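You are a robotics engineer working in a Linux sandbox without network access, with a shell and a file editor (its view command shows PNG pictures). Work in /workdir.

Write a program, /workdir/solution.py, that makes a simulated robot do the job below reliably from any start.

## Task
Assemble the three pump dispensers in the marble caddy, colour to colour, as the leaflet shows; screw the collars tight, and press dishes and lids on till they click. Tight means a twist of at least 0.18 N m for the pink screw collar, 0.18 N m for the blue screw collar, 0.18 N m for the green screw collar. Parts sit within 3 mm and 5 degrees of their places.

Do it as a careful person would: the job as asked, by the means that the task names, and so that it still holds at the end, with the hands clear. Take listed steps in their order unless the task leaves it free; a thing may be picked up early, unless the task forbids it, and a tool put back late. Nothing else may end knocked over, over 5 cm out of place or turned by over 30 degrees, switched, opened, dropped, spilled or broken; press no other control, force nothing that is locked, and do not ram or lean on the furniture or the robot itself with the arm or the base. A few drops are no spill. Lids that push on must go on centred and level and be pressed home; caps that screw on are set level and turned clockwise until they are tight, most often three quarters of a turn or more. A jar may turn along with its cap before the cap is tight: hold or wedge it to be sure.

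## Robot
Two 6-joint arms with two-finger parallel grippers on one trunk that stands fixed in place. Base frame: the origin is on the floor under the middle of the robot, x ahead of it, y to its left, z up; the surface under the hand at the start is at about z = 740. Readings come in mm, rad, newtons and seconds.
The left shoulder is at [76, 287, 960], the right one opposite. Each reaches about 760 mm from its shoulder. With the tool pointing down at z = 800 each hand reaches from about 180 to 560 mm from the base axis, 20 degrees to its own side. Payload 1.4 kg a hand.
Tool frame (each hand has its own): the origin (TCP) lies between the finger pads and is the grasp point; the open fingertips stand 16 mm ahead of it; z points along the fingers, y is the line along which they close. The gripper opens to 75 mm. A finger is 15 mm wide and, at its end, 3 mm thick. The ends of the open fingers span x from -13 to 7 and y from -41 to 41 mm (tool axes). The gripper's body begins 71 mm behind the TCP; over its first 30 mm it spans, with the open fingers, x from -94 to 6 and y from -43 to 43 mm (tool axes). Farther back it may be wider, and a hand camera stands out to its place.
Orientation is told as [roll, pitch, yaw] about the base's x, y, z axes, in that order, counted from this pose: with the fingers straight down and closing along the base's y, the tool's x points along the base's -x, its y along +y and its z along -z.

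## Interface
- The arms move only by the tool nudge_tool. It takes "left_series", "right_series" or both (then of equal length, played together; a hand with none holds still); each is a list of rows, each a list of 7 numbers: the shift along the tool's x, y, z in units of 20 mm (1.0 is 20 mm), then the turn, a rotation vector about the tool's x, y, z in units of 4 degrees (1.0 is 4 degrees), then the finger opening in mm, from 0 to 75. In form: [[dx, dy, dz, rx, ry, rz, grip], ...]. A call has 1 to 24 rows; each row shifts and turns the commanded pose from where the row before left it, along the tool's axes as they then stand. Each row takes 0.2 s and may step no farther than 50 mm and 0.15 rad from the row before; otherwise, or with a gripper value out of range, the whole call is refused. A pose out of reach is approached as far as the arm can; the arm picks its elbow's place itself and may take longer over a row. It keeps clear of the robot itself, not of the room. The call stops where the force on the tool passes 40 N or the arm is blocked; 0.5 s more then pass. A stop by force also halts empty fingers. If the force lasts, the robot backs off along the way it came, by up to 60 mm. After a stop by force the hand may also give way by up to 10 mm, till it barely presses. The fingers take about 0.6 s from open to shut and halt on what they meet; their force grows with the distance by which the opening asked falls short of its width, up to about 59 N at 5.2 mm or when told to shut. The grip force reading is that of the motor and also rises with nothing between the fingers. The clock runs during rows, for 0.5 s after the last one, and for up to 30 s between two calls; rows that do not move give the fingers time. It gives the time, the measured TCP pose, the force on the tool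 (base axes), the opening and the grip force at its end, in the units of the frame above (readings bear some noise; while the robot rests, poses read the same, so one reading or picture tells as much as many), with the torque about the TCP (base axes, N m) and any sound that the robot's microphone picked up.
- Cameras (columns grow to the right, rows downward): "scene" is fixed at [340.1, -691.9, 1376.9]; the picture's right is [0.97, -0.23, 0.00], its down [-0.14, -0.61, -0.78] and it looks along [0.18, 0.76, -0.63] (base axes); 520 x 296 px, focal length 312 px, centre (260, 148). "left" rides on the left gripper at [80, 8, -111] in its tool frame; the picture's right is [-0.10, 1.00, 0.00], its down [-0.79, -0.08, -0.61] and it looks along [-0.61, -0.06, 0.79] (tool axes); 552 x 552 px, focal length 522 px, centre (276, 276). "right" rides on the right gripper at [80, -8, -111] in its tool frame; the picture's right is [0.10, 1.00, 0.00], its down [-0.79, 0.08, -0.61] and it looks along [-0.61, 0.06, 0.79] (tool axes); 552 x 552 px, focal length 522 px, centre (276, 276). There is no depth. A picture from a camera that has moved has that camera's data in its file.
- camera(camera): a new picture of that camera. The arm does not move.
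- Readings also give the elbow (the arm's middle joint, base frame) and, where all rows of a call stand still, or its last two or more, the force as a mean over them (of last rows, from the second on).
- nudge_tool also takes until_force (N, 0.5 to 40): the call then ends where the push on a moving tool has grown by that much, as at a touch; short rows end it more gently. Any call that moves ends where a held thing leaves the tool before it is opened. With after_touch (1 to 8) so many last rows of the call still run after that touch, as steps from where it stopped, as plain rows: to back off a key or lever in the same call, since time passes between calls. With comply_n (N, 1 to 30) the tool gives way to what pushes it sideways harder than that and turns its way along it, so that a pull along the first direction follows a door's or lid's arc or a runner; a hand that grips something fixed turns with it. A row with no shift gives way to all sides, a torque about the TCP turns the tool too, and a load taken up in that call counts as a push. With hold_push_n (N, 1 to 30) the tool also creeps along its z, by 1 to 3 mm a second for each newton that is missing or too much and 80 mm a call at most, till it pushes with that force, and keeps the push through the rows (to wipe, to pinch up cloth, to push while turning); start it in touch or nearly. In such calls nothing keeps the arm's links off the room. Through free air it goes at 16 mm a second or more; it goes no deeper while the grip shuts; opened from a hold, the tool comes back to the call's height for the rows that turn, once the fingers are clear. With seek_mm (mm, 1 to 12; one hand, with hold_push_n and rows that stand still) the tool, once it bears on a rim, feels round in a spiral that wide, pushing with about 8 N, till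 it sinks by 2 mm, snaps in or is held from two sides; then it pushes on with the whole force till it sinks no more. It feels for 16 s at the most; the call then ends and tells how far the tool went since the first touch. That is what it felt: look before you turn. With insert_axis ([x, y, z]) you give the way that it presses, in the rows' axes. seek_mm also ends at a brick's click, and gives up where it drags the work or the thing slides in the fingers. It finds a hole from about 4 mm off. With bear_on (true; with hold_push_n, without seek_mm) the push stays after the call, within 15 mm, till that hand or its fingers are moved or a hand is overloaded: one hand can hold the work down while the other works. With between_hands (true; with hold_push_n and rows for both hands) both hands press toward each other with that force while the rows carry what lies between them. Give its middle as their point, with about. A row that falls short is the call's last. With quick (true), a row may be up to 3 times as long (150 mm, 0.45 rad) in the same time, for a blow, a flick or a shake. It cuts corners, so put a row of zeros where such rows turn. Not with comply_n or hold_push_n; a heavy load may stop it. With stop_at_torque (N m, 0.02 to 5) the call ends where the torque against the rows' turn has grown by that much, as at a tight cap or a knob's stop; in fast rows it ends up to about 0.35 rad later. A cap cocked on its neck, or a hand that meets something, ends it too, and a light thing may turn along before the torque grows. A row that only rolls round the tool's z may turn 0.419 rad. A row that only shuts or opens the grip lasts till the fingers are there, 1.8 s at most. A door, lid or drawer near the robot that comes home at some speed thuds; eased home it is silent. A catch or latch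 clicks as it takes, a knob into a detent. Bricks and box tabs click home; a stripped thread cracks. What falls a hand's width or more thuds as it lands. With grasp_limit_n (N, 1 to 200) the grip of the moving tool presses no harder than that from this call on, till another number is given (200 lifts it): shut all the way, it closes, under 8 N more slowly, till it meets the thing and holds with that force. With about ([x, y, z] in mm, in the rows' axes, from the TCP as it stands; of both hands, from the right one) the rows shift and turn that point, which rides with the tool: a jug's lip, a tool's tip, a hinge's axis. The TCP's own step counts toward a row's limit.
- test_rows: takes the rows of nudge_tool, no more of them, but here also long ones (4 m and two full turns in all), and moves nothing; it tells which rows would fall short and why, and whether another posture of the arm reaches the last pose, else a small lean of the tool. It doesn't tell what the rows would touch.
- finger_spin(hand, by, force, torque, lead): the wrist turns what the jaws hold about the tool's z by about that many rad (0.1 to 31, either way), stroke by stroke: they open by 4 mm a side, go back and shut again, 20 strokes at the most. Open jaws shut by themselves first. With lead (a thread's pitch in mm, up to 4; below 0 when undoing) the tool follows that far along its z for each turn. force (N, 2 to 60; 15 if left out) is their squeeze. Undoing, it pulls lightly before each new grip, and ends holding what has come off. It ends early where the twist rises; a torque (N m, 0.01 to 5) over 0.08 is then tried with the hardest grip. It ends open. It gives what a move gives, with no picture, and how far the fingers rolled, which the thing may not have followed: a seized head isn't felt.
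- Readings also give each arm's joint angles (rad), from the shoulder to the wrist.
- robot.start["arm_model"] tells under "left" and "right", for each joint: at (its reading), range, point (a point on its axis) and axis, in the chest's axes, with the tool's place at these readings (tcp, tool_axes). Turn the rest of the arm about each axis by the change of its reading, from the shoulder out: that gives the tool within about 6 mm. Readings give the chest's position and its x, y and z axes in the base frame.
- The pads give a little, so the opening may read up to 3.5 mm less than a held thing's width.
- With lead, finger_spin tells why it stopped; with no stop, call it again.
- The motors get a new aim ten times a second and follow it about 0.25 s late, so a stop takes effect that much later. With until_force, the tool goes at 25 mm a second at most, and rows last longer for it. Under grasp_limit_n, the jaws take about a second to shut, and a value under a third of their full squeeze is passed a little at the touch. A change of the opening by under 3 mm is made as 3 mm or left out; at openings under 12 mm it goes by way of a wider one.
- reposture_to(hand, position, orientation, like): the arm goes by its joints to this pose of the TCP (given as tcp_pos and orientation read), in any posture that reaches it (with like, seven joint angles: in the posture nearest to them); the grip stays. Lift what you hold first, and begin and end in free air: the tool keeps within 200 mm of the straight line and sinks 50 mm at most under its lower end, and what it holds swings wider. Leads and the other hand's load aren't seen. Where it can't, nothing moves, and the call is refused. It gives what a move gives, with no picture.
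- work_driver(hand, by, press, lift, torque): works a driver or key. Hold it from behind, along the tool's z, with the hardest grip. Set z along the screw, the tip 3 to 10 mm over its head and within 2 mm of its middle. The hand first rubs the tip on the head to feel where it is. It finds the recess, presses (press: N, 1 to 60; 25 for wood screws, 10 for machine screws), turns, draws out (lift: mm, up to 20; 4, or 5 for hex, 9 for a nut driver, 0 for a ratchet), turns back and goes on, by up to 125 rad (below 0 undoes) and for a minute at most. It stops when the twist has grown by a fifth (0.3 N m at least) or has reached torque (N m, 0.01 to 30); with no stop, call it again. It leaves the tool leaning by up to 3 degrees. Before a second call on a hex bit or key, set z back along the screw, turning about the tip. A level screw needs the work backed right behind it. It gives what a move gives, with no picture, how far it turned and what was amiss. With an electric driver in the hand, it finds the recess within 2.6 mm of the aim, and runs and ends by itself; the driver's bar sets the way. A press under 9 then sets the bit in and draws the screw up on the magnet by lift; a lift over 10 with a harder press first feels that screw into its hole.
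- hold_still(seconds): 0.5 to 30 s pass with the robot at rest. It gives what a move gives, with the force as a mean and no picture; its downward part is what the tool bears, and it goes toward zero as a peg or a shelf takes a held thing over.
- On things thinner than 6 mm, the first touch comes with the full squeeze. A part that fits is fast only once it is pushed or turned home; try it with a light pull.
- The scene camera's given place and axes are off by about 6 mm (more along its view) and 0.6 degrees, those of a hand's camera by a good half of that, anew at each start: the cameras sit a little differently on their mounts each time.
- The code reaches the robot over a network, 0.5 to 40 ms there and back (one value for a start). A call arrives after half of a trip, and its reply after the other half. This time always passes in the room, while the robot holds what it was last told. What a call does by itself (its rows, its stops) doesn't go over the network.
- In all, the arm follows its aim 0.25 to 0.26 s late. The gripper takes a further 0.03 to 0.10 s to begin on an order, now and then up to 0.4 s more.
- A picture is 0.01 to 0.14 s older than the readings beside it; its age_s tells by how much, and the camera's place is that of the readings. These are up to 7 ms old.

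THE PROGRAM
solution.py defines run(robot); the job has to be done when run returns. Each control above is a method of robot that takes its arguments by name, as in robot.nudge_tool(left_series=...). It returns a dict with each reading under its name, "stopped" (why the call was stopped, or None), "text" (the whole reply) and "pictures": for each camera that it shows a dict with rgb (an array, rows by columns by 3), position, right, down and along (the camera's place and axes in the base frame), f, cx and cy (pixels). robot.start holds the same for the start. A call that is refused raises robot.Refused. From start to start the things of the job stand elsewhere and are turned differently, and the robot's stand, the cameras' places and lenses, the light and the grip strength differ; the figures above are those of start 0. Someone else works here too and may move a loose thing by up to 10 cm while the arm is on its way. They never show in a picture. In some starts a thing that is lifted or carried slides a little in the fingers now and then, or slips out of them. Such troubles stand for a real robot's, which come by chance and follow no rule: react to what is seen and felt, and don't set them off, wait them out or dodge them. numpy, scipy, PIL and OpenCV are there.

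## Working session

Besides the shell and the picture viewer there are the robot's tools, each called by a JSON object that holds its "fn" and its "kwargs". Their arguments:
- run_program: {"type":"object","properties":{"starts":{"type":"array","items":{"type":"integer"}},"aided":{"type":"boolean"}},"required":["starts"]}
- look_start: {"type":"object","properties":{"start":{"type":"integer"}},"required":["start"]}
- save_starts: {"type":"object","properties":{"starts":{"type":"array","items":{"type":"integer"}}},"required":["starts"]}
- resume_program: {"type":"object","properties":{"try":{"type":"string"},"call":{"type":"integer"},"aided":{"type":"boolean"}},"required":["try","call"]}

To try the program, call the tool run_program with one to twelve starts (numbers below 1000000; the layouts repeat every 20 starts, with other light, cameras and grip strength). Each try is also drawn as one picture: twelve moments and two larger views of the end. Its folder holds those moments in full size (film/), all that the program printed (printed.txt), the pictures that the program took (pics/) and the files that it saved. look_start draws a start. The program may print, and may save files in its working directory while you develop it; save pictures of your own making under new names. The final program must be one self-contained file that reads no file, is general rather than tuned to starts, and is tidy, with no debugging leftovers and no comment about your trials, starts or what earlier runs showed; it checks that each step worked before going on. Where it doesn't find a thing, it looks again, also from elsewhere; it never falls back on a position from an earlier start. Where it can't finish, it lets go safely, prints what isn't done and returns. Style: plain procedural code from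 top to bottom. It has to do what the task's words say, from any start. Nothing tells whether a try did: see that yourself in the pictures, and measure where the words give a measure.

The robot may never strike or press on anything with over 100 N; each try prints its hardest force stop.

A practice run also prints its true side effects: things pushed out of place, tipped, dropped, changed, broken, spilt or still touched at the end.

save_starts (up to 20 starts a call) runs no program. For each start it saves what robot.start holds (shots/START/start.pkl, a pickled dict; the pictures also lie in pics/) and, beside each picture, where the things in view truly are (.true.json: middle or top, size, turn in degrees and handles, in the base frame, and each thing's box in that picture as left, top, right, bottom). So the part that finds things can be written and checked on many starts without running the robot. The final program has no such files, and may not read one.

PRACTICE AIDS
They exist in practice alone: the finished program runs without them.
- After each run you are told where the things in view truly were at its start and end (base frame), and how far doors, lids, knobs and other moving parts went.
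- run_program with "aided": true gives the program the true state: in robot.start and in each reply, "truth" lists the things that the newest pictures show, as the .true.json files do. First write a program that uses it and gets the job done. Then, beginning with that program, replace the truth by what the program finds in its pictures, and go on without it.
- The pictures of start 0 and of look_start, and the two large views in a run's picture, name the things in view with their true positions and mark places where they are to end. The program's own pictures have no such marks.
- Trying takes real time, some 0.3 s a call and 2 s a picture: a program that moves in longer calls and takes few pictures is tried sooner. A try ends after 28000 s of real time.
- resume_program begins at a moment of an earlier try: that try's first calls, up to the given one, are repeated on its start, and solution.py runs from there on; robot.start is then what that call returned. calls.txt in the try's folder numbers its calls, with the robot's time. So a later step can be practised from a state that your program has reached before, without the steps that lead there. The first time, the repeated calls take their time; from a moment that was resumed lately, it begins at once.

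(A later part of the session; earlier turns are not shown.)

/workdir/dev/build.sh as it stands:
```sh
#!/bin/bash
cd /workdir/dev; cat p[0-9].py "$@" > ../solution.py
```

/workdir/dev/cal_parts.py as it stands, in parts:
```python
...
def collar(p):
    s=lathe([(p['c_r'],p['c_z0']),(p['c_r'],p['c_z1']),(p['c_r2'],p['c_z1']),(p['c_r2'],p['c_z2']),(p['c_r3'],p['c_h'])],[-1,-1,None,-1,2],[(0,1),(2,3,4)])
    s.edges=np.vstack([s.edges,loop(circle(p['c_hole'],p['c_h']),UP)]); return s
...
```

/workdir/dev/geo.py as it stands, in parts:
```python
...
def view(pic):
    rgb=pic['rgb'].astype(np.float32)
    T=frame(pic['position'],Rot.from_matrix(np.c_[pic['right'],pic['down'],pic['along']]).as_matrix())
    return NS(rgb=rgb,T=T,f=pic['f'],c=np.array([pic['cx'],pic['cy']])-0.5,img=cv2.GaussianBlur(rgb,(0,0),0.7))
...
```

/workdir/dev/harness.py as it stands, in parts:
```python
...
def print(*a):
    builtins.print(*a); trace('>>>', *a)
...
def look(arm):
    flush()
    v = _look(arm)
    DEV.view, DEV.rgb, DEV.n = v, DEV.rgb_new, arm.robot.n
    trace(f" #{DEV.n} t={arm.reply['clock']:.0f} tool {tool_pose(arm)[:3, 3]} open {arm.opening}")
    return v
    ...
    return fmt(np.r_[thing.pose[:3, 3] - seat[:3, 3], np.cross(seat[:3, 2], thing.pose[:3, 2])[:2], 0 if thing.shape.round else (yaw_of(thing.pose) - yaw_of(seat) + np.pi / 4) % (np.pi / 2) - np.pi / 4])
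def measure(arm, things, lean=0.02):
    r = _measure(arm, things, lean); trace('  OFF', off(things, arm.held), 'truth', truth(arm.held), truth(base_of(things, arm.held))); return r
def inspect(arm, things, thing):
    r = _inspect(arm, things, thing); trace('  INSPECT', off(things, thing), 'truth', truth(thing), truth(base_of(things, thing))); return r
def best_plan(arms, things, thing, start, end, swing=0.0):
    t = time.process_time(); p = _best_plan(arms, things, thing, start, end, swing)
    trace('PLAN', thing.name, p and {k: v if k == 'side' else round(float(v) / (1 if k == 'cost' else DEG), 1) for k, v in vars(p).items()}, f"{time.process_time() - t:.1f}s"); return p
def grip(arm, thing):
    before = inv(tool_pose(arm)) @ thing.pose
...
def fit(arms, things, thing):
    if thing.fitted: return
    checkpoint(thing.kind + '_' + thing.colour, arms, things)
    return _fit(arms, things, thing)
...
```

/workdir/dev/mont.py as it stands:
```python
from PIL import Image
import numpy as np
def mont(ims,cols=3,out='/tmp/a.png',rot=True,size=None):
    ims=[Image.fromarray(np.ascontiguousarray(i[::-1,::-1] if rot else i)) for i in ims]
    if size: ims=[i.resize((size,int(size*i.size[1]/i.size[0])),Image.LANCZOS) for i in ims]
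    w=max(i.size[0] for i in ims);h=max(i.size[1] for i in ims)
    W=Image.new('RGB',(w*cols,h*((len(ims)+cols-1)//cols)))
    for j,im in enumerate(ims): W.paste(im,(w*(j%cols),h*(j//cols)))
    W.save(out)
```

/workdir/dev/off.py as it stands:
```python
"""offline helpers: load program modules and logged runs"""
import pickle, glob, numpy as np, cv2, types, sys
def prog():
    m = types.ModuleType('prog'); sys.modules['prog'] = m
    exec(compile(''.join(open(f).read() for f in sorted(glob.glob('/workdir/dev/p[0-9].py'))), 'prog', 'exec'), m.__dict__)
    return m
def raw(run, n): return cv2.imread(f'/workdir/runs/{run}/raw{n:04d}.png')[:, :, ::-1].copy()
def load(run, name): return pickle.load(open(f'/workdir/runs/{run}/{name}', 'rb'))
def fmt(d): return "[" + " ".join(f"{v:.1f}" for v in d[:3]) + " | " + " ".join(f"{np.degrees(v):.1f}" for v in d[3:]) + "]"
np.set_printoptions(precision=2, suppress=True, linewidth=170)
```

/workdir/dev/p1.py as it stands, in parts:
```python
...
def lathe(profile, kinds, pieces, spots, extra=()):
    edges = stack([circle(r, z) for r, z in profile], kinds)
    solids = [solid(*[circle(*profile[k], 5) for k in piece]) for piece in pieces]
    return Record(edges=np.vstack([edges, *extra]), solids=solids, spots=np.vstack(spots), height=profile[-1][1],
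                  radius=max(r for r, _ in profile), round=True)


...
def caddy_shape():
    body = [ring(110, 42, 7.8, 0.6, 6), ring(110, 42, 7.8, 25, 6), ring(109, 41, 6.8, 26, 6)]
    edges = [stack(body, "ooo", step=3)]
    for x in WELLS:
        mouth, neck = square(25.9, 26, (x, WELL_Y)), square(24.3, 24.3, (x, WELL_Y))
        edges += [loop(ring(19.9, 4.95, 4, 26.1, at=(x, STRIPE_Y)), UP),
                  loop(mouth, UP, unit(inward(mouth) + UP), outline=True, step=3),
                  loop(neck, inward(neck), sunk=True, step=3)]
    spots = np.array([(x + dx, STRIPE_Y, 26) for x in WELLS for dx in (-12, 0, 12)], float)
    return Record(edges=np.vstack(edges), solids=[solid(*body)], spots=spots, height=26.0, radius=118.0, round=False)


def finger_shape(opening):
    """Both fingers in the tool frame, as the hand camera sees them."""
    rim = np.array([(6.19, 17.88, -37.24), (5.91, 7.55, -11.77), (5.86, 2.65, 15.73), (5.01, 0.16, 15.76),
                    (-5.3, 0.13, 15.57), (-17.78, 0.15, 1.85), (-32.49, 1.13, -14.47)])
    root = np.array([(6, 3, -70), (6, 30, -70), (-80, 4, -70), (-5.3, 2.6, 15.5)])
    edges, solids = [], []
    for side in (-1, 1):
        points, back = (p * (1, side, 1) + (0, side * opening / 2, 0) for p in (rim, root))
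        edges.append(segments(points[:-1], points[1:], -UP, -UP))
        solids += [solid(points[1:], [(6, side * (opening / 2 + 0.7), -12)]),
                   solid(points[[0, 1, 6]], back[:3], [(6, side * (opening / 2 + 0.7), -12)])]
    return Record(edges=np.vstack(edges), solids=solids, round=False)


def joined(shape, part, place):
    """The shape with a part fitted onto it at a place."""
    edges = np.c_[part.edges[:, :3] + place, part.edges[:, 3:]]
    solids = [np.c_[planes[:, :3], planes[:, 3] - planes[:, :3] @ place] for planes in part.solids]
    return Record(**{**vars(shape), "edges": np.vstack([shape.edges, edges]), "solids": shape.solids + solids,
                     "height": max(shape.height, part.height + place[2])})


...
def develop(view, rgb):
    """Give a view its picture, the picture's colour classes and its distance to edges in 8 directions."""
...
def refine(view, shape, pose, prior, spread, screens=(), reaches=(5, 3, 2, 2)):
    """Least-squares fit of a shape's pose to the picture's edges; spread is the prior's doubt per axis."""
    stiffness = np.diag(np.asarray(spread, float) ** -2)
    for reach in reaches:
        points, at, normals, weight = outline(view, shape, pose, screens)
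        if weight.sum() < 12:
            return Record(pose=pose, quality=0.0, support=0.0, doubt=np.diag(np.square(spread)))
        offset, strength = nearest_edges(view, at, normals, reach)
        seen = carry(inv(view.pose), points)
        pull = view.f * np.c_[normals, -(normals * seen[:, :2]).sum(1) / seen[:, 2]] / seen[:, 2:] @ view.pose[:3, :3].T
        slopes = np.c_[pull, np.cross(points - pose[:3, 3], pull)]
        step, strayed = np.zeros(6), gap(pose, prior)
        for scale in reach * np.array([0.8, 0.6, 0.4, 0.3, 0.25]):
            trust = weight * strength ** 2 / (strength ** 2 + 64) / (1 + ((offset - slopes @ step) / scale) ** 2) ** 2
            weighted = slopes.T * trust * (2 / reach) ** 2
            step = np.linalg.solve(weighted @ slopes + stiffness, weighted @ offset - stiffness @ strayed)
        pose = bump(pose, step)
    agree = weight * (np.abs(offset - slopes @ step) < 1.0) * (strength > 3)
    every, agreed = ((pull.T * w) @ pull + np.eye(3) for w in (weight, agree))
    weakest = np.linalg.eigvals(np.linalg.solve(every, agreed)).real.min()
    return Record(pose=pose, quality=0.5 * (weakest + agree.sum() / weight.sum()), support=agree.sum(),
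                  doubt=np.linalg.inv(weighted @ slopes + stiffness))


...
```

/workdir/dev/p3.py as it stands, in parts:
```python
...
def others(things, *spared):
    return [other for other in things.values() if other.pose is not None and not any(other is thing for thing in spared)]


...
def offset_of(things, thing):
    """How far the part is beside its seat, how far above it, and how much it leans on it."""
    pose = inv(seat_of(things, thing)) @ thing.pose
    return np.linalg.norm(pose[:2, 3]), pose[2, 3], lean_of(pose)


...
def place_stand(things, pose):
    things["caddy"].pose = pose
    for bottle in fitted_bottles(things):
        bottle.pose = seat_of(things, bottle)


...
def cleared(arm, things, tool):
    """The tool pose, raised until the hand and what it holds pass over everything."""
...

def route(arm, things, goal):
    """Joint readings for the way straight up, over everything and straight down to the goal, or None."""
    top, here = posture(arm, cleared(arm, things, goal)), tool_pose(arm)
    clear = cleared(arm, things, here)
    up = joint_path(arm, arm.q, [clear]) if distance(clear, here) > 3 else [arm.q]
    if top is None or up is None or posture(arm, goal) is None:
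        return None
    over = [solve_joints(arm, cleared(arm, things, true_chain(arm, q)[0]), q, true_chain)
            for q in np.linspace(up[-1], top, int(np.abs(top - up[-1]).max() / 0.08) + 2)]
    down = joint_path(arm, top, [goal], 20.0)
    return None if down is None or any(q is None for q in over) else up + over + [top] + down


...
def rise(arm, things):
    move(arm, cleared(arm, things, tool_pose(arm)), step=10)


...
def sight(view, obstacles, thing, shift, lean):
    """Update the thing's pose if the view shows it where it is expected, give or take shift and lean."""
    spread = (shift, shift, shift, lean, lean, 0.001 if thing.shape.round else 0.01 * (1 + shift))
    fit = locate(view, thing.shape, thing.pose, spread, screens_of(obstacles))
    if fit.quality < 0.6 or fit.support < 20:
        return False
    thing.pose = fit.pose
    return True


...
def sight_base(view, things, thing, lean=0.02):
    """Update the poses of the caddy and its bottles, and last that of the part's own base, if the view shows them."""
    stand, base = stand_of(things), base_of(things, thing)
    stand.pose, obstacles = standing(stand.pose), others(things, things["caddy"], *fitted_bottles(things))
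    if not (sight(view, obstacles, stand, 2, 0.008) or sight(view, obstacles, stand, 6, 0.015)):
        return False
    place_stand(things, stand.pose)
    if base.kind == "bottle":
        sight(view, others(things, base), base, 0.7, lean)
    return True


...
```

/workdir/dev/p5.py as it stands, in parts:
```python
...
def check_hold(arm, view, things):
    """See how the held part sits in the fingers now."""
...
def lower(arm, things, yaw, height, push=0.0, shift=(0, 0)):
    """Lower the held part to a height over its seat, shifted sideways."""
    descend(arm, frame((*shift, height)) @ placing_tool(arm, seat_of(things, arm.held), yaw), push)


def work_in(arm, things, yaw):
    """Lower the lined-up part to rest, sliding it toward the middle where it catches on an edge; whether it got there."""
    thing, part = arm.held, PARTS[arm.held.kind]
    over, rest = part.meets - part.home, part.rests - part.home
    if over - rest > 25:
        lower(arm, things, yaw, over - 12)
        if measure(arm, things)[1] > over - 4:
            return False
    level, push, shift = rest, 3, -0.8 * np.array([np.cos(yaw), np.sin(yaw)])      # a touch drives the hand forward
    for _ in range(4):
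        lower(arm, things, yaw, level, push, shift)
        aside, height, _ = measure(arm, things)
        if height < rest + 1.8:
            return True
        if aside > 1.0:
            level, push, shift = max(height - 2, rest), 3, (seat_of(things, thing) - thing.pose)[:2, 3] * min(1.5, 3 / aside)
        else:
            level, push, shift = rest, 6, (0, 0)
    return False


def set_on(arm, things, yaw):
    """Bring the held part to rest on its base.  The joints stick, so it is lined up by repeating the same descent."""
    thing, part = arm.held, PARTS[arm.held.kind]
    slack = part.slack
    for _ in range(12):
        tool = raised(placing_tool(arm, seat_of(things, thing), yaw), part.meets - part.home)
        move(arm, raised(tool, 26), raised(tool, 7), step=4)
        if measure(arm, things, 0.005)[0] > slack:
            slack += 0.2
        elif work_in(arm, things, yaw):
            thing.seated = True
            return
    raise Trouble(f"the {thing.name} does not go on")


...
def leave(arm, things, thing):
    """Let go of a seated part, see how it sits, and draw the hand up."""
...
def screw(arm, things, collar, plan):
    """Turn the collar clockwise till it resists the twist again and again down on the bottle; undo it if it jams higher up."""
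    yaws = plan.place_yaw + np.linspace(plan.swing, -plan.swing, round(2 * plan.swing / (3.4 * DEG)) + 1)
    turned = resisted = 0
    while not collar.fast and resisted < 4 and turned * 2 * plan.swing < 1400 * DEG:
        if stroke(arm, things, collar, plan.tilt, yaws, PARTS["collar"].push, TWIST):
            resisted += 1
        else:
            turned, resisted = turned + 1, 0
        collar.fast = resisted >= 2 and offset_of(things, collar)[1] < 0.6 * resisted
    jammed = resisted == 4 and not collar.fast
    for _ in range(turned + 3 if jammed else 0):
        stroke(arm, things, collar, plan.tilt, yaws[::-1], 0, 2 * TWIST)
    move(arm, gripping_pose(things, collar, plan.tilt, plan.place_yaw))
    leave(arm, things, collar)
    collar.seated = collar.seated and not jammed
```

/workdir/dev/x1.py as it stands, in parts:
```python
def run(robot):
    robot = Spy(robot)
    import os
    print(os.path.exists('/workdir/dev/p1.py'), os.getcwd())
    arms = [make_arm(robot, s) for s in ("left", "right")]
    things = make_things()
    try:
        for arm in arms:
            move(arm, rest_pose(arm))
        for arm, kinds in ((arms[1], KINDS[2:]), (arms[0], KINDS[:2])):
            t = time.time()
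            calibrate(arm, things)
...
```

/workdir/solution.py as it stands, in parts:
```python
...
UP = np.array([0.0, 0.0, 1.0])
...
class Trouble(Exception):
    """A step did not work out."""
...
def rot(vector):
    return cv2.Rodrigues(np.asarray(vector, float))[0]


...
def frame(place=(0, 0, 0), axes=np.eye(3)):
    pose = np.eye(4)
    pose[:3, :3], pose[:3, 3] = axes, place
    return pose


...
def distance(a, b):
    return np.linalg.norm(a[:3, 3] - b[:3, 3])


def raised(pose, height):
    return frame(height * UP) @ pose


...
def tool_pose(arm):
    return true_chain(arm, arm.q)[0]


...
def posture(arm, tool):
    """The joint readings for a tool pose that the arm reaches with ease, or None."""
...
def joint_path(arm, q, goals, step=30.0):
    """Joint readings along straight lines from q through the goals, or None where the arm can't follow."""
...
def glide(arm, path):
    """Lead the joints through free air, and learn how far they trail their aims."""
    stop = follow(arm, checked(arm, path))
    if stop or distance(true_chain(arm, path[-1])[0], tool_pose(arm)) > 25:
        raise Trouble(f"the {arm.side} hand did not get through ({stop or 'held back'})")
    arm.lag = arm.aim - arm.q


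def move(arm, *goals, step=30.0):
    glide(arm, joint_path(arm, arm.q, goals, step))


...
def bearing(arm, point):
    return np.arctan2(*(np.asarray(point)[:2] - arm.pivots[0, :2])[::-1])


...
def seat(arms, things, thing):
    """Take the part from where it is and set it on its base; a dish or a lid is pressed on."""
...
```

```bash
cd /workdir; cp -r dev/p[0-9].py dev/old/ 2>/dev/null; mkdir -p dev/old/v3; mv dev/old/p[0-9].py dev/old/v3/; ./py - <<'E'
import re
s=open('dev/p1.py').read()
s=s.replace('''    agree = weight * (np.abs(offset - slopes @ step) < 1.0) * (strength > 3)
''','''    agree = weight * (np.abs(offset - slopes @ step) < 1.0 + shape.play * view.f / seen[:, 2]) * (strength > 3)
''')
s=s.replace('''                  radius=max(r for r, _ in profile), round=True)''','''                  radius=max(r for r, _ in profile), round=True, play=0.0)''')
s=s.replace('''height=26.0, radius=118.0, round=False)''','''height=26.0, radius=118.0, round=False, play=0.0)''')
s=s.replace('''solids=solids, round=False)''','''solids=solids, round=False, play=0.0)''')
s=s.replace('''                     "height": max(shape.height, part.height + place[2])})''','''                     "height": max(shape.height, part.height + place[2]), "play": 0.35})''')
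s=s.replace("        if weight.sum() < 12:\n            return Record(pose=pose","        if weight.sum() < 10:\n            return Record(pose=pose")
open('dev/p1.py','w').write(s)
E
cat > dev/t_q.py <<'E'
from off import *
import sys
P=prog()
for run in sys.argv[1:]:
    F=load(run,'fits.pkl'); lens=load(run,'lens.pkl'); L={r['n']:r for _,_,r in load(run,'log.pkl')}
    out=[]; last=None
    for n,shape,vp,prior,spread,screens,pose,q in F:
        if getattr(shape,'radius',0)==118 and shape.height>30 and q<0.72 and spread[0] in (2,6):
            side=list(L[n]['pictures'])[0]; l=lens[side]
            if last!=n: v=P.develop(P.Record(pose=vp,f=l['f'],centre=np.array([l['cx'],l['cy']])-.5,screens=[]),raw(run,n)); last=n
            shape.play=0.35
            f=P.refine(v,shape,prior,prior,spread,screens)
            out.append(f"{n}:{q:.2f}>{f.quality:.2f}")
    print(run,' '.join(out))
E
./py dev/t_q.py 023_start1 023_start12 023_start2 023_start3
```

```text
023_start1 168:0.68>0.98 216:0.65>0.93 330:0.58>0.86 330:0.58>0.86 333:0.19>0.22 333:0.26>0.24 335:0.57>0.63 335:0.18>0.23 335:0.57>0.31 335:0.57>0.35 335:0.18>0.22 335:0.21>0.26 337:0.47>0.55 337:0.45>0.47 337:0.30>0.36 337:0.43>0.30 337:0.31>0.33 337:0.25>0.30 339:0.34>0.29 339:0.24>0.25 339:0.17>0.20 339:0.32>0.32 339:0.34>0.36 339:0.32>0.28 341:0.44>0.48 341:0.44>0.38 341:0.31>0.38 341:0.27>0.35 341:0.35>0.30 341:0.32>0.40 343:0.43>0.49 343:0.43>0.33 343:0.23>0.29 343:0.43>0.31 343:0.27>0.28 343:0.22>0.28 345:0.25>0.28 345:0.36>0.40 345:0.30>0.37 345:0.26>0.30 345:0.66>0.44 345:0.32>0.35 347:0.19>0.21 347:0.17>0.14 347:0.19>0.19 347:0.21>0.17 347:0.15>0.18 349:0.59>0.59 349:0.59>0.43 349:0.47>0.32 349:0.37>0.34 349:0.25>0.33 349:0.28>0.27 351:0.21>0.31 351:0.25>0.25 351:0.16>0.23 351:0.21>0.26 351:0.14>0.17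 351:0.15>0.16 354:0.23>0.27 354:0.21>0.26 356:0.53>0.55 356:0.53>0.42 356:0.54>0.34 356:0.22>0.26 356:0.53>0.30 356:0.53>0.31 358:0.47>0.57 358:0.45>0.44 358:0.39>0.31 358:0.26>0.28 358:0.27>0.35 358:0.30>0.27 360:0.21>0.17 360:0.19>0.20 360:0.23>0.19 360:0.25>0.17 360:0.23>0.29 360:0.14>0.17 362:0.29>0.33 362:0.28>0.34 362:0.33>0.30 362:0.27>0.31 362:0.30>0.32 362:0.30>0.30 364:0.52>0.55 364:0.50>0.36 364:0.21>0.29 364:0.21>0.28 364:0.22>0.31 364:0.52>0.30 366:0.27>0.29 366:0.32>0.42 366:0.70>0.40 366:0.27>0.31 366:0.24>0.27 366:0.70>0.54 368:0.14>0.13 370:0.43>0.47 370:0.43>0.27 370:0.25>0.28 370:0.41>0.25 370:0.23>0.25 370:0.23>0.21 372:0.17>0.24 372:0.23>0.24 372:0.17>0.23 372:0.22>0.25 372:0.16>0.16 372:0.12>0.18 375:0.25>0.20 375:0.23>0.22 377:0.49>0.56 377:0.27>0.21 377:0.24>0.26 377:0.22>0.22 377:0.21>0.18 377:0.40>0.27 379:0.50>0.56 379:0.49>0.49 379:0.43>0.35 379:0.31>0.26 379:0.24>0.31 379:0.48>0.34 381:0.20>0.21 381:0.23>0.21 381:0.21>0.26 381:0.18>0.13 381:0.11>0.14 381:0.16>0.17 383:0.44>0.47 383:0.44>0.38 383:0.34>0.38 383:0.32>0.38 383:0.30>0.42 383:0.21>0.26 385:0.42>0.48 385:0.42>0.39 385:0.25>0.27 385:0.27>0.31 385:0.22>0.31 385:0.23>0.33 387:0.24>0.27 387:0.35>0.44 387:0.33>0.27 387:0.30>0.35 387:0.69>0.43 387:0.26>0.30 389:0.17>0.15 391:0.43>0.48 391:0.45>0.25 391:0.44>0.27 391:0.44>0.23 391:0.20>0.24 391:0.20>0.24 393:0.22>0.23 393:0.19>0.25 393:0.21>0.22 393:0.21>0.21 393:0.13>0.16 393:0.12>0.17 396:0.18>0.20 396:0.17>0.20 398:0.42>0.43 398:0.34>0.22 398:0.21>0.21 398:0.43>0.29 398:0.18>0.17 398:0.37>0.23 400:0.54>0.61 400:0.50>0.48 400:0.28>0.35 400:0.32>0.34 400:0.56>0.38 400:0.37>0.43 402:0.19>0.22 402:0.25>0.23 402:0.24>0.24 402:0.14>0.13 402:0.18>0.24 402:0.23>0.26 404:0.44>0.45 404:0.44>0.39 404:0.43>0.34 404:0.44>0.27 404:0.31>0.26 404:0.45>0.24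 406:0.47>0.52 406:0.47>0.30 406:0.27>0.32 406:0.33>0.41 406:0.21>0.27 406:0.25>0.31 408:0.28>0.29 408:0.36>0.47 408:0.37>0.37 408:0.31>0.36 408:0.25>0.28 408:0.68>0.47 410:0.21>0.22 410:0.18>0.23 410:0.17>0.23 410:0.20>0.23 410:0.09>0.06 410:0.13>0.09 412:0.50>0.51 412:0.50>0.38 412:0.43>0.29 412:0.30>0.28 412:0.45>0.25 412:0.49>0.34 414:0.19>0.25 414:0.23>0.27 414:0.24>0.33 414:0.19>0.21 414:0.11>0.15 414:0.11>0.13 417:0.20>0.18 417:0.19>0.20 419:0.43>0.44 419:0.52>0.41 419:0.22>0.22 419:0.38>0.35 419:0.17>0.21 419:0.26>0.20 421:0.58>0.64 421:0.59>0.31 421:0.57>0.41 421:0.25>0.30 421:0.32>0.32 421:0.27>0.24 423:0.21>0.18 423:0.19>0.21 423:0.20>0.16 423:0.18>0.16 423:0.20>0.19 423:0.18>0.17 425:0.36>0.41 425:0.39>0.36 425:0.23>0.23 425:0.20>0.26 425:0.28>0.25 425:0.22>0.23 427:0.45>0.53 427:0.45>0.30 427:0.24>0.31 427:0.24>0.26 427:0.26>0.24 427:0.25>0.28 429:0.28>0.28 429:0.26>0.26 429:0.21>0.25 429:0.26>0.27 429:0.25>0.35 429:0.29>0.35 431:0.14>0.17 431:0.14>0.16 433:0.48>0.49 433:0.38>0.31 433:0.31>0.28 433:0.36>0.27 433:0.25>0.26 433:0.27>0.27 435:0.23>0.25 435:0.25>0.28 435:0.21>0.26 435:0.17>0.24 435:0.18>0.17 435:0.14>0.17 444:0.28>0.26 444:0.27>0.27 446:0.38>0.37 446:0.16>0.22 446:0.37>0.38 446:0.18>0.22 446:0.21>0.18 446:0.33>0.28 448:0.47>0.51 448:0.49>0.46 448:0.33>0.41 448:0.41>0.44 448:0.41>0.33 448:0.31>0.40 450:0.24>0.19 450:0.18>0.23 450:0.18>0.19 450:0.24>0.26 450:0.21>0.25 450:0.14>0.12 452:0.32>0.41 452:0.33>0.29 452:0.26>0.28 452:0.27>0.28 452:0.23>0.26 452:0.31>0.31 454:0.39>0.44 454:0.39>0.36 454:0.27>0.26 454:0.21>0.26 454:0.21>0.29 454:0.18>0.22 456:0.52>0.46 456:0.32>0.34 456:0.33>0.33 456:0.27>0.32 456:0.42>0.32 456:0.33>0.42 458:0.18>0.21 458:0.19>0.19 458:0.20>0.21 458:0.21>0.21 460:0.49>0.49 460:0.49>0.35 460:0.21>0.25 460:0.37>0.27 460:0.30>0.25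 460:0.28>0.22 462:0.22>0.26 462:0.18>0.23 462:0.21>0.25 462:0.15>0.16 462:0.22>0.26 462:0.20>0.18
023_start12 137:0.62>0.98 230:0.71>0.88 241:0.67>0.90 252:0.71>0.92 257:0.71>0.91 262:0.70>0.73 285:0.70>0.94 290:0.72>0.90 308:0.66>0.87 326:0.70>0.94 328:0.69>0.94 330:0.69>0.94 332:0.69>0.94 336:0.58>0.83 336:0.58>0.83 339:0.42>0.43 339:0.36>0.46 341:0.46>0.52 341:0.27>0.31 341:0.29>0.31 341:0.20>0.21 341:0.26>0.23 341:0.26>0.33 343:0.49>0.57 343:0.47>0.44 343:0.47>0.34 343:0.44>0.37 343:0.31>0.36 343:0.55>0.40 345:0.34>0.40 345:0.23>0.20 345:0.34>0.29 345:0.22>0.27 345:0.28>0.27 345:0.21>0.24 347:0.30>0.35 347:0.30>0.39 347:0.24>0.31 347:0.27>0.33 347:0.28>0.36 347:0.26>0.28 349:0.43>0.52 349:0.43>0.36 349:0.22>0.28 349:0.22>0.28 349:0.28>0.32 349:0.20>0.26 351:0.53>0.65 351:0.30>0.32 351:0.25>0.25 351:0.30>0.32 351:0.31>0.31 351:0.52>0.42 353:0.22>0.25 353:0.20>0.23 353:0.25>0.19 353:0.17>0.23 355:0.43>0.42 355:0.43>0.32 355:0.43>0.27 355:0.43>0.28 355:0.22>0.30 355:0.20>0.26 357:0.20>0.27 357:0.22>0.27 357:0.15>0.21 357:0.22>0.25 357:0.18>0.19 357:0.18>0.25 360:0.38>0.50 360:0.37>0.52 362:0.43>0.54 362:0.46>0.32 362:0.30>0.31 362:0.30>0.37 362:0.29>0.35 362:0.23>0.21 364:0.53>0.61 364:0.50>0.46 364:0.50>0.52 364:0.29>0.35 364:0.41>0.39 364:0.26>0.32 366:0.30>0.23 366:0.30>0.26 366:0.36>0.30 366:0.29>0.25 366:0.26>0.23 366:0.15>0.17 368:0.35>0.40 368:0.31>0.42 368:0.28>0.40 368:0.30>0.40 368:0.28>0.32 368:0.20>0.28 370:0.53>0.61 370:0.50>0.37 370:0.29>0.30 370:0.23>0.31 370:0.22>0.32 370:0.23>0.27 372:0.51>0.66 372:0.53>0.48 372:0.27>0.32 372:0.52>0.49 372:0.31>0.31 372:0.31>0.28 374:0.21>0.19 374:0.16>0.19 374:0.14>0.17 376:0.57>0.62 376:0.57>0.42 376:0.28>0.36 376:0.27>0.34 376:0.30>0.26 376:0.57>0.31 378:0.27>0.29 378:0.22>0.29 378:0.19>0.23 378:0.23>0.32 378:0.27>0.34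 378:0.23>0.32 403:0.55>0.66 403:0.54>0.66 405:0.61>0.71 405:0.61>0.42 405:0.25>0.24 405:0.34>0.24 405:0.17>0.23 405:0.21>0.26 407:0.64>0.67 407:0.47>0.47 407:0.42>0.41 407:0.64>0.34 407:0.28>0.37 407:0.64>0.39 409:0.45>0.37 409:0.44>0.34 409:0.41>0.37 411:0.56>0.67 411:0.57>0.67 413:0.65>0.73 413:0.66>0.42 413:0.33>0.34 413:0.20>0.22 413:0.30>0.24 413:0.44>0.28 415:0.57>0.70 415:0.57>0.69 417:0.63>0.71 417:0.63>0.43 417:0.39>0.44 417:0.63>0.30 417:0.64>0.26 417:0.24>0.24 419:0.65>0.68 419:0.65>0.45 419:0.40>0.44 419:0.65>0.33 419:0.30>0.37 419:0.28>0.37 422:0.59>0.31 422:0.59>0.35 424:0.64>0.73 424:0.64>0.36 424:0.26>0.23 424:0.64>0.31 424:0.64>0.36 424:0.27>0.28 426:0.66>0.69 426:0.42>0.45 426:0.66>0.42 426:0.35>0.36 426:0.32>0.34 426:0.41>0.31 428:0.47>0.28 428:0.47>0.28 430:0.65>0.75 430:0.65>0.47 430:0.65>0.27 430:0.44>0.28 430:0.21>0.21 430:0.31>0.21 432:0.49>0.61 432:0.50>0.61 434:0.63>0.70 434:0.63>0.42 434:0.64>0.36 434:0.21>0.25 434:0.63>0.30 434:0.63>0.27 436:0.62>0.67 436:0.35>0.46 436:0.61>0.45 436:0.61>0.38 436:0.33>0.31 436:0.62>0.33 438:0.36>0.28 459:0.60>0.68 459:0.59>0.69 461:0.64>0.72 461:0.64>0.43 461:0.64>0.27 461:0.32>0.26 461:0.64>0.38 461:0.24>0.27 463:0.64>0.68 463:0.48>0.49 463:0.39>0.35 463:0.24>0.30 463:0.34>0.33 463:0.29>0.35 465:0.71>0.66 465:0.26>0.24 465:0.33>0.27 465:0.29>0.27 465:0.33>0.23 467:0.59>0.68 467:0.59>0.68 469:0.66>0.76 469:0.33>0.27 469:0.65>0.44 469:0.66>0.38 469:0.29>0.22 469:0.21>0.29 471:0.62>0.69 474:0.59>0.69 474:0.59>0.68 477:0.61>0.68 480:0.54>0.57 480:0.54>0.57 483:0.62>0.69 486:0.57>0.68 486:0.57>0.68 489:0.57>0.65 489:0.58>0.65 491:0.67>0.76 491:0.45>0.50 491:0.26>0.27 491:0.37>0.26 491:0.42>0.30 491:0.37>0.36 493:0.68>0.75 496:0.72>0.78 500:0.70>0.76 502:0.66>0.78 505:0.67>0.77 508:0.55>0.64 508:0.57>0.64 511:0.57>0.65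 511:0.58>0.30 511:0.58>0.34 511:0.27>0.24 511:0.31>0.43 511:0.17>0.21 513:0.66>0.70 513:0.66>0.45 513:0.66>0.34 513:0.66>0.35 513:0.37>0.42 513:0.66>0.44 515:0.63>0.70 517:0.69>0.74 520:0.58>0.78 520:0.57>0.78 523:0.59>0.65 523:0.59>0.36 523:0.58>0.41 523:0.15>0.21 523:0.27>0.28 523:0.27>0.30 525:0.65>0.69 525:0.65>0.39 525:0.65>0.45 525:0.65>0.38 525:0.65>0.42 525:0.65>0.41 527:0.54>0.64 527:0.54>0.63 544:0.41>0.23 544:0.41>0.22 546:0.56>0.64 546:0.54>0.33 546:0.56>0.41 546:0.55>0.41 546:0.55>0.29 546:0.23>0.25 548:0.63>0.68 548:0.64>0.48 548:0.63>0.46 548:0.36>0.41 548:0.34>0.46 548:0.32>0.39 550:0.65>0.70 550:0.64>0.38 550:0.65>0.38 550:0.30>0.24 550:0.62>0.41 550:0.29>0.22 552:0.64>0.71 552:0.30>0.34 552:0.25>0.33 552:0.64>0.37 552:0.23>0.30 552:0.63>0.35 554:0.61>0.68 554:0.61>0.36 554:0.33>0.45 554:0.61>0.42 554:0.22>0.26 554:0.27>0.27 556:0.69>0.54 556:0.69>0.40 556:0.26>0.31 556:0.33>0.31 556:0.28>0.35 556:0.32>0.38 558:0.45>0.48 558:0.46>0.49 560:0.56>0.63 560:0.56>0.36 560:0.24>0.29 560:0.24>0.25 560:0.56>0.35 560:0.26>0.25 562:0.65>0.70 562:0.64>0.53 562:0.38>0.39 562:0.41>0.46 562:0.32>0.43 562:0.37>0.46 564:0.41>0.20 564:0.43>0.21 566:0.59>0.70 566:0.59>0.36 566:0.59>0.45 566:0.59>0.31 566:0.34>0.27 566:0.19>0.23 568:0.64>0.67 568:0.63>0.43 568:0.63>0.32 568:0.64>0.41 568:0.26>0.33 568:0.33>0.30 570:0.65>0.61 570:0.66>0.33 570:0.67>0.46 570:0.25>0.29 573:0.41>0.46 573:0.41>0.46 575:0.61>0.69 575:0.61>0.36 575:0.61>0.42 575:0.61>0.30 575:0.22>0.24 575:0.19>0.23 577:0.65>0.69 577:0.65>0.48 577:0.65>0.44 577:0.31>0.37 577:0.42>0.26 577:0.38>0.41 579:0.42>0.18 579:0.42>0.16 581:0.60>0.69 581:0.60>0.38 581:0.60>0.45 581:0.60>0.31 581:0.23>0.25 581:0.32>0.27 583:0.66>0.71 583:0.66>0.55 583:0.66>0.44 583:0.34>0.39 583:0.43>0.34 583:0.32>0.40 585:0.54>0.24 585:0.54>0.23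 587:0.56>0.65 587:0.55>0.34 587:0.30>0.28 587:0.32>0.25 587:0.19>0.23 587:0.26>0.26 589:0.66>0.69 589:0.65>0.47 589:0.65>0.41 589:0.31>0.40 589:0.30>0.38 589:0.66>0.43 592:0.42>0.18 592:0.41>0.18 594:0.62>0.69 594:0.61>0.42 594:0.36>0.27 594:0.33>0.27 594:0.22>0.21 594:0.23>0.33 596:0.65>0.69 596:0.36>0.36 596:0.36>0.41 596:0.65>0.45 596:0.65>0.47 596:0.29>0.40 598:0.42>0.19 598:0.41>0.20 600:0.63>0.68 600:0.62>0.39 600:0.30>0.33 600:0.16>0.22 600:0.29>0.45 600:0.32>0.25 602:0.65>0.70 602:0.65>0.52 602:0.34>0.41 602:0.65>0.36 602:0.33>0.45 602:0.35>0.33 604:0.40>0.19 604:0.39>0.19 606:0.57>0.66 606:0.57>0.33 606:0.58>0.39 606:0.57>0.30 606:0.19>0.28 606:0.56>0.29 608:0.65>0.69 608:0.65>0.45 608:0.65>0.36 608:0.66>0.45 608:0.65>0.32 608:0.24>0.32 611:0.41>0.17 611:0.42>0.20 613:0.62>0.70 613:0.36>0.42 613:0.63>0.32 613:0.32>0.29 613:0.19>0.21 613:0.29>0.32 615:0.66>0.70 615:0.65>0.51 615:0.41>0.39 615:0.30>0.38 615:0.42>0.38 615:0.28>0.31 617:0.41>0.22 617:0.41>0.22 619:0.62>0.68 619:0.62>0.42 619:0.29>0.32 619:0.62>0.23 619:0.34>0.47 619:0.20>0.20 621:0.64>0.69 621:0.64>0.48 621:0.64>0.40 621:0.41>0.46 621:0.30>0.39 621:0.33>0.37 623:0.63>0.73 623:0.62>0.40 623:0.31>0.28 623:0.67>0.28 623:0.41>0.30 623:0.67>0.43 625:0.54>0.34 625:0.54>0.34 627:0.59>0.68 627:0.59>0.35 627:0.59>0.34 627:0.24>0.23 627:0.31>0.26 627:0.20>0.27 629:0.66>0.68 629:0.65>0.49 629:0.65>0.35 629:0.44>0.38 629:0.65>0.45 629:0.31>0.39 632:0.39>0.29 632:0.39>0.31 634:0.62>0.68 634:0.62>0.36 634:0.62>0.27 634:0.21>0.27 634:0.27>0.28 634:0.62>0.30 636:0.67>0.73 636:0.67>0.46 636:0.67>0.41 636:0.28>0.37 636:0.36>0.38 636:0.39>0.47 638:0.47>0.26 638:0.47>0.26 640:0.61>0.70 640:0.63>0.43 640:0.28>0.33 640:0.28>0.24 640:0.20>0.22 640:0.30>0.28 642:0.66>0.68 642:0.34>0.38 642:0.41>0.38 642:0.40>0.41 642:0.29>0.33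 642:0.67>0.46 644:0.42>0.19 644:0.42>0.19 646:0.61>0.68 646:0.61>0.33 646:0.61>0.34 646:0.21>0.21 646:0.61>0.26 646:0.20>0.27 648:0.64>0.69 648:0.64>0.36 648:0.40>0.42 648:0.31>0.37 648:0.30>0.37 648:0.64>0.43 650:0.71>0.78 650:0.63>0.35 650:0.27>0.30 650:0.70>0.38 650:0.70>0.30 650:0.40>0.30 653:0.40>0.43 653:0.41>0.44 655:0.59>0.67 655:0.57>0.32 655:0.58>0.38 655:0.25>0.26 655:0.22>0.23 655:0.25>0.33 657:0.67>0.70 657:0.67>0.48 657:0.47>0.37 657:0.44>0.37 657:0.30>0.32 657:0.31>0.39 659:0.42>0.18 659:0.42>0.18 661:0.63>0.71 661:0.63>0.38 661:0.33>0.30 661:0.33>0.30 661:0.33>0.28 661:0.21>0.21 663:0.66>0.71 663:0.65>0.45 663:0.46>0.35 663:0.31>0.39 663:0.65>0.44 663:0.30>0.37 665:0.41>0.18 665:0.40>0.18 667:0.62>0.69 667:0.62>0.37 667:0.28>0.30 667:0.21>0.26 667:0.19>0.22 667:0.31>0.43 669:0.68>0.72 669:0.39>0.40 669:0.34>0.41 669:0.68>0.47 669:0.33>0.41 669:0.41>0.30
023_start2 155:0.71>0.98 224:0.70>0.93 229:0.71>0.92 273:0.71>0.91 321:0.70>0.91 323:0.65>0.84 326:0.72>0.96 625:0.53>0.55 625:0.51>0.63 631:0.68>0.44
023_start3 214:0.55>0.66 214:0.56>0.63 222:0.66>0.90 233:0.70>0.37 310:0.60>0.40 329:0.63>0.88 332:0.70>0.88 337:0.70>0.92 417:0.64>0.75 694:0.71>0.92 722:0.69>0.99 744:0.70>0.90 746:0.70>0.92 748:0.68>0.92
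```

```bash
cd /workdir; ./py - <<'E'
from mont import mont; from PIL import Image; import numpy as np
ims=[np.array(Image.open(f'/workdir/runs/023_start{r}/ov{n:04d}.jpg')) for r,n in ((2,625),(2,631),(3,214),(3,310))]
mont(ims,cols=2,rot=False,size=800)
E
grep -A4 -E "#(623|625|631) " runs/023_start2/trace.txt | cut -c1-150;  grep -A4 -E "#(211|214|233|310) " runs/023_start3/trace.txt | cut -c1-150
```

```text
 #623 t=1166 tool [491.62 102.82 907.55] open 37.6
     pink lid ok q 1.00 n 57 tint 1.00 [-0.0 -0.0 -0.0 | 0.0 0.0 -0.0]
     caddy ok q 0.83 n 124 tint 0.50 [0.2 0.3 0.2 | -0.6 -0.1 0.1]
     pink bottle ok q 0.78 n 102 tint 1.00 [-0.2 -0.1 0.2 | 0.1 -0.0 -0.2]
  OFF [1.2 0.8 41.0 | -0.0 0.1 0.0] truth ([489.0, 110.0, 894.0], -41.0, 1) ([487.0, 108.0, 789.0], -90.0, 0)
 #625 t=1169 tool [494.23 106.08 900.61] open 37.6
     pink lid ok q 1.00 n 57 tint 1.00 [-0.0 -0.0 0.0 | -0.1 0.1 -0.0]
     caddy FAIL q 0.53 n 80 tint 0.50 [-1.7 1.4 0.5 | 0.6 -0.2 -1.0]
     caddy FAIL q 0.51 n 80 tint 0.50 [0.2 2.6 0.1 | 1.1 -0.9 -0.7]
>>> the caddy can't be seen under the pink lid
--
 #631 t=1179 tool [492.36 101.02 908.36] open 37.6
     pink lid ok q 1.00 n 57 tint 1.00 [-0.6 -0.2 0.0 | -1.1 1.6 -0.0]
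     caddy ok q 0.68 n 118 tint 0.50 [-1.0 1.8 -0.2 | -0.4 0.1 0.4]
     pink bottle ok q 0.80 n 105 tint 1.00 [-0.0 -0.0 0.0 | -0.0 0.0 -0.2]
  OFF [2.0 -0.2 41.5 | -0.9 1.9 0.0] truth ([489.0, 108.0, 896.0], -43.0, 3) ([487.0, 108.0, 789.0], -90.0, 0)
 #214 t=371 tool [503.65 105.87 856.34] open 36.8
     pink collar ok q 0.97 n 63 tint 0.88 [0.0 0.1 -0.1 | 0.1 -0.1 0.0]
     caddy FAIL q 0.55 n 122 tint 0.50 [-0.2 1.2 0.3 | 0.5 0.4 -0.9]
     caddy FAIL q 0.56 n 122 tint 0.50 [-0.3 1.5 0.0 | 0.7 0.2 -1.2]
>>> the caddy can't be seen under the pink collar
--
 #233 t=403 tool [498.08 107.75 842.45] open 50.8
     caddy ok q 0.70 n 156 tint 0.50 [1.4 -1.4 0.3 | -0.0 -0.3 -0.1]
     pink bottle ok q 0.81 n 102 tint 1.00 [-0.1 0.3 0.1 | 0.3 0.1 0.3]
     pink collar ok q 0.93 n 59 tint 0.83 [-0.1 -0.3 -0.1 | -0.3 0.1 -0.0]
  INSPECT [-0.1 -0.3 6.3 | -0.3 0.1 0.0] truth ([487.0, 109.0, 837.0], 25.0, 0) ([487.0, 109.0, 789.0], -90.0, 0)
--
 #310 t=563 tool [501.26 105.73 855.86] open 51.0
     caddy ok q 0.60 n 108 tint 0.50 [-1.4 1.5 0.0 | -0.1 0.1 0.3]
     pink bottle ok q 0.80 n 88 tint 1.00 [-0.0 0.2 0.2 | 0.5 -0.2 0.6]
     pink collar ok q 0.95 n 65 tint 1.00 [-0.1 0.2 0.1 | 0.1 -0.1 -0.0]
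  INSPECT [-0.1 0.2 0.3 | 0.1 -0.1 0.0] truth ([487.0, 109.0, 831.0], 12.0, 0) ([487.0, 109.0, 789.0], -90.0, 0)
```

View /tmp/a.png

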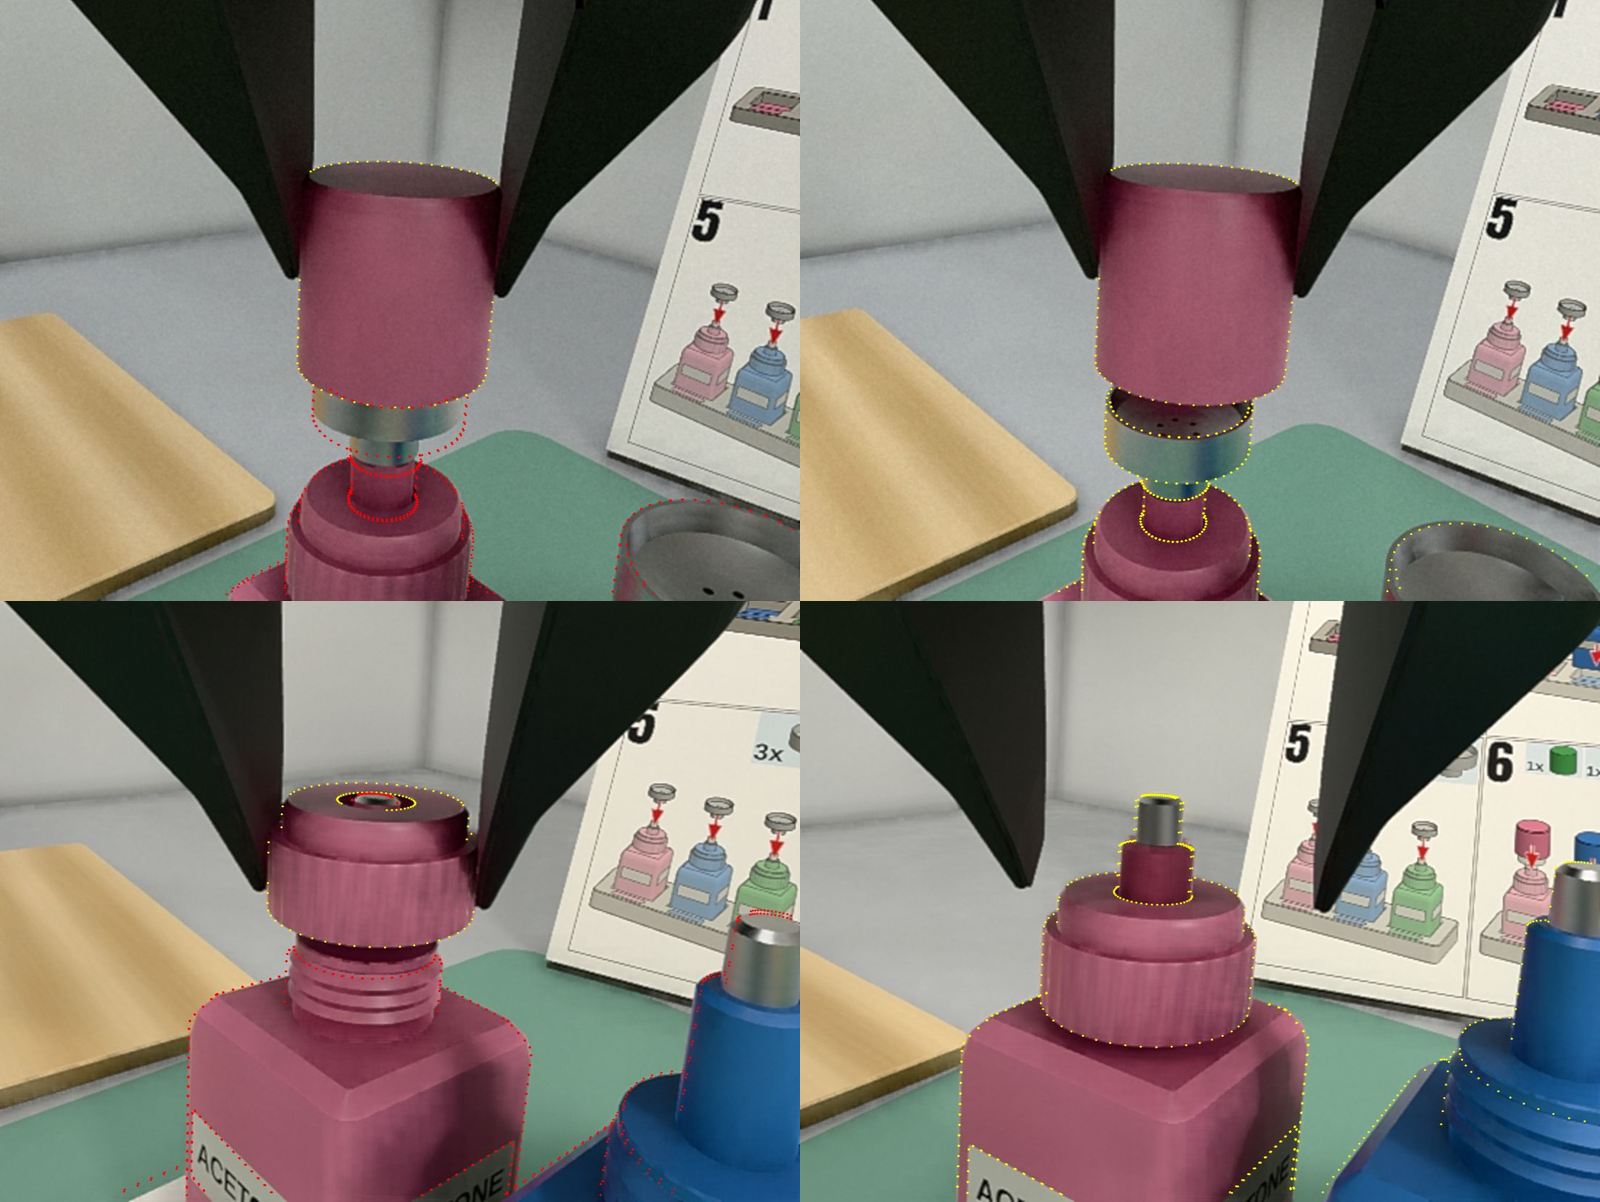

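```bash
cd /workdir; ./py - <<'E'
s=open('dev/p3.py').read()
s=s.replace("    if fit.quality < 0.6 or fit.support < 20:","    if fit.quality < 0.6 or fit.support < 11:")
s=s.replace('''    if not (sight(view, obstacles, stand, 2, 0.008) or sight(view, obstacles, stand, 6, 0.015)):
        return False
    place_stand(things, stand.pose)
    if base.kind == "bottle":
        sight(view, others(things, base), base, 0.7, lean)
    return True
''','''    seen = sight(view, obstacles, stand, 2, 0.008) or sight(view, obstacles, stand, 6, 0.015)
    if seen:
        place_stand(things, stand.pose)
    return base.kind == "bottle" and sight(view, others(things, base), base, 0.7 if seen else 2, lean) or seen
''')
s=s.replace('''def route(arm, things, goal):
    """Joint readings for the way straight up, over everything and straight down to the goal, or None."""
    top, here = posture(arm, cleared(arm, things, goal)), tool_pose(arm)
    clear = cleared(arm, things, here)
    up = joint_path(arm, arm.q, [clear]) if distance(clear, here) > 3 else [arm.q]
    if top is None''','''def way_up(arm, things):
    """Joint readings for rising clear of everything, straight up or else also toward the shoulder; or None."""
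    here = tool_pose(arm)
    clear, inward = cleared(arm, things, here), rot(UP * bearing(arm, here[:3, 3])) @ (-1, 0, 0)
    if distance(clear, here) < 3:
        return [arm.q]
    free = raised(here, min(distance(clear, here), 30))
    return next(filter(None, (joint_path(arm, arm.q, [free, frame(pull * inward) @ clear], 15) for pull in (0, 20, 50, 100))), None)


def route(arm, things, goal):
    """Joint readings for the way up, over everything and straight down to the goal, or None."""
    top, up = posture(arm, cleared(arm, things, goal)), way_up(arm, things)
    if top is None''')
s=s.replace("    move(arm, cleared(arm, things, tool_pose(arm)), step=10)","    glide(arm, way_up(arm, things))")
open('dev/p3.py','w').write(s)

s=open('dev/p5.py').read()
s=s.replace('''def measure(arm, things, lean=0.02):
    """Look at the held part and its base; how far the part is from its seat."""
    view, thing = look(arm), arm.held
    check_hold(arm, view, things)
    if not sight_base(view, things, thing, lean):
        raise Trouble(f"the caddy can't be seen under the {thing.name}")
    return offset_of(things, thing)
''','''def measure(arm, things, lean=0.02):
    """Look at the held part and its base; how far the part is from its seat."""
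    view, thing = look(arm), arm.held
    check_hold(arm, view, things)
    if not sight_base(view, things, thing, lean) and not thing.seated:
        raise Trouble(f"the caddy can't be seen under the {thing.name}")
    return offset_of(things, thing)
''')
s=s.replace('''    level, push, shift = rest, 3, -0.8 * np.array([np.cos(yaw), np.sin(yaw)])      # a touch drives the hand forward
    for _ in range(4):
        lower(arm, things, yaw, level, push, shift)
        aside, height, _ = measure(arm, things)
        if height < rest + 1.8:
            return True
''','''    level, push, shift = rest, 3, -0.8 * np.array([np.cos(yaw), np.sin(yaw)])      # a touch drives the hand forward
    thing.seated = True
    for _ in range(4):
        lower(arm, things, yaw, level, push, shift)
        aside, height, _ = measure(arm, things)
        if height < rest + 1.8:
            return True
''')
s=s.replace('''            level, push, shift = rest, 6, (0, 0)
    return False
''','''            level, push, shift = rest, 6, (0, 0)
    thing.seated = thing.kind == "collar" and height < rest + 4     # once on the thread, it would lift the bottle
    return thing.seated
''')
s=s.replace('''        elif work_in(arm, things, yaw):
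            thing.seated = True
            return
''','''        elif work_in(arm, things, yaw):
            return
''')
s=s.replace('''    leave(arm, things, collar)
    collar.seated = collar.seated and not jammed''','''    leave(arm, things, collar)''')
open('dev/p5.py','w').write(s)
E
grep -n "def rise" -A3 dev/p3.py; dev/build.sh harness.py; ./py -m py_compile solution.py && echo ok
```

```text
115:def rise(arm, things):
116-    glide(arm, way_up(arm, things))
117-
118-
ok
```

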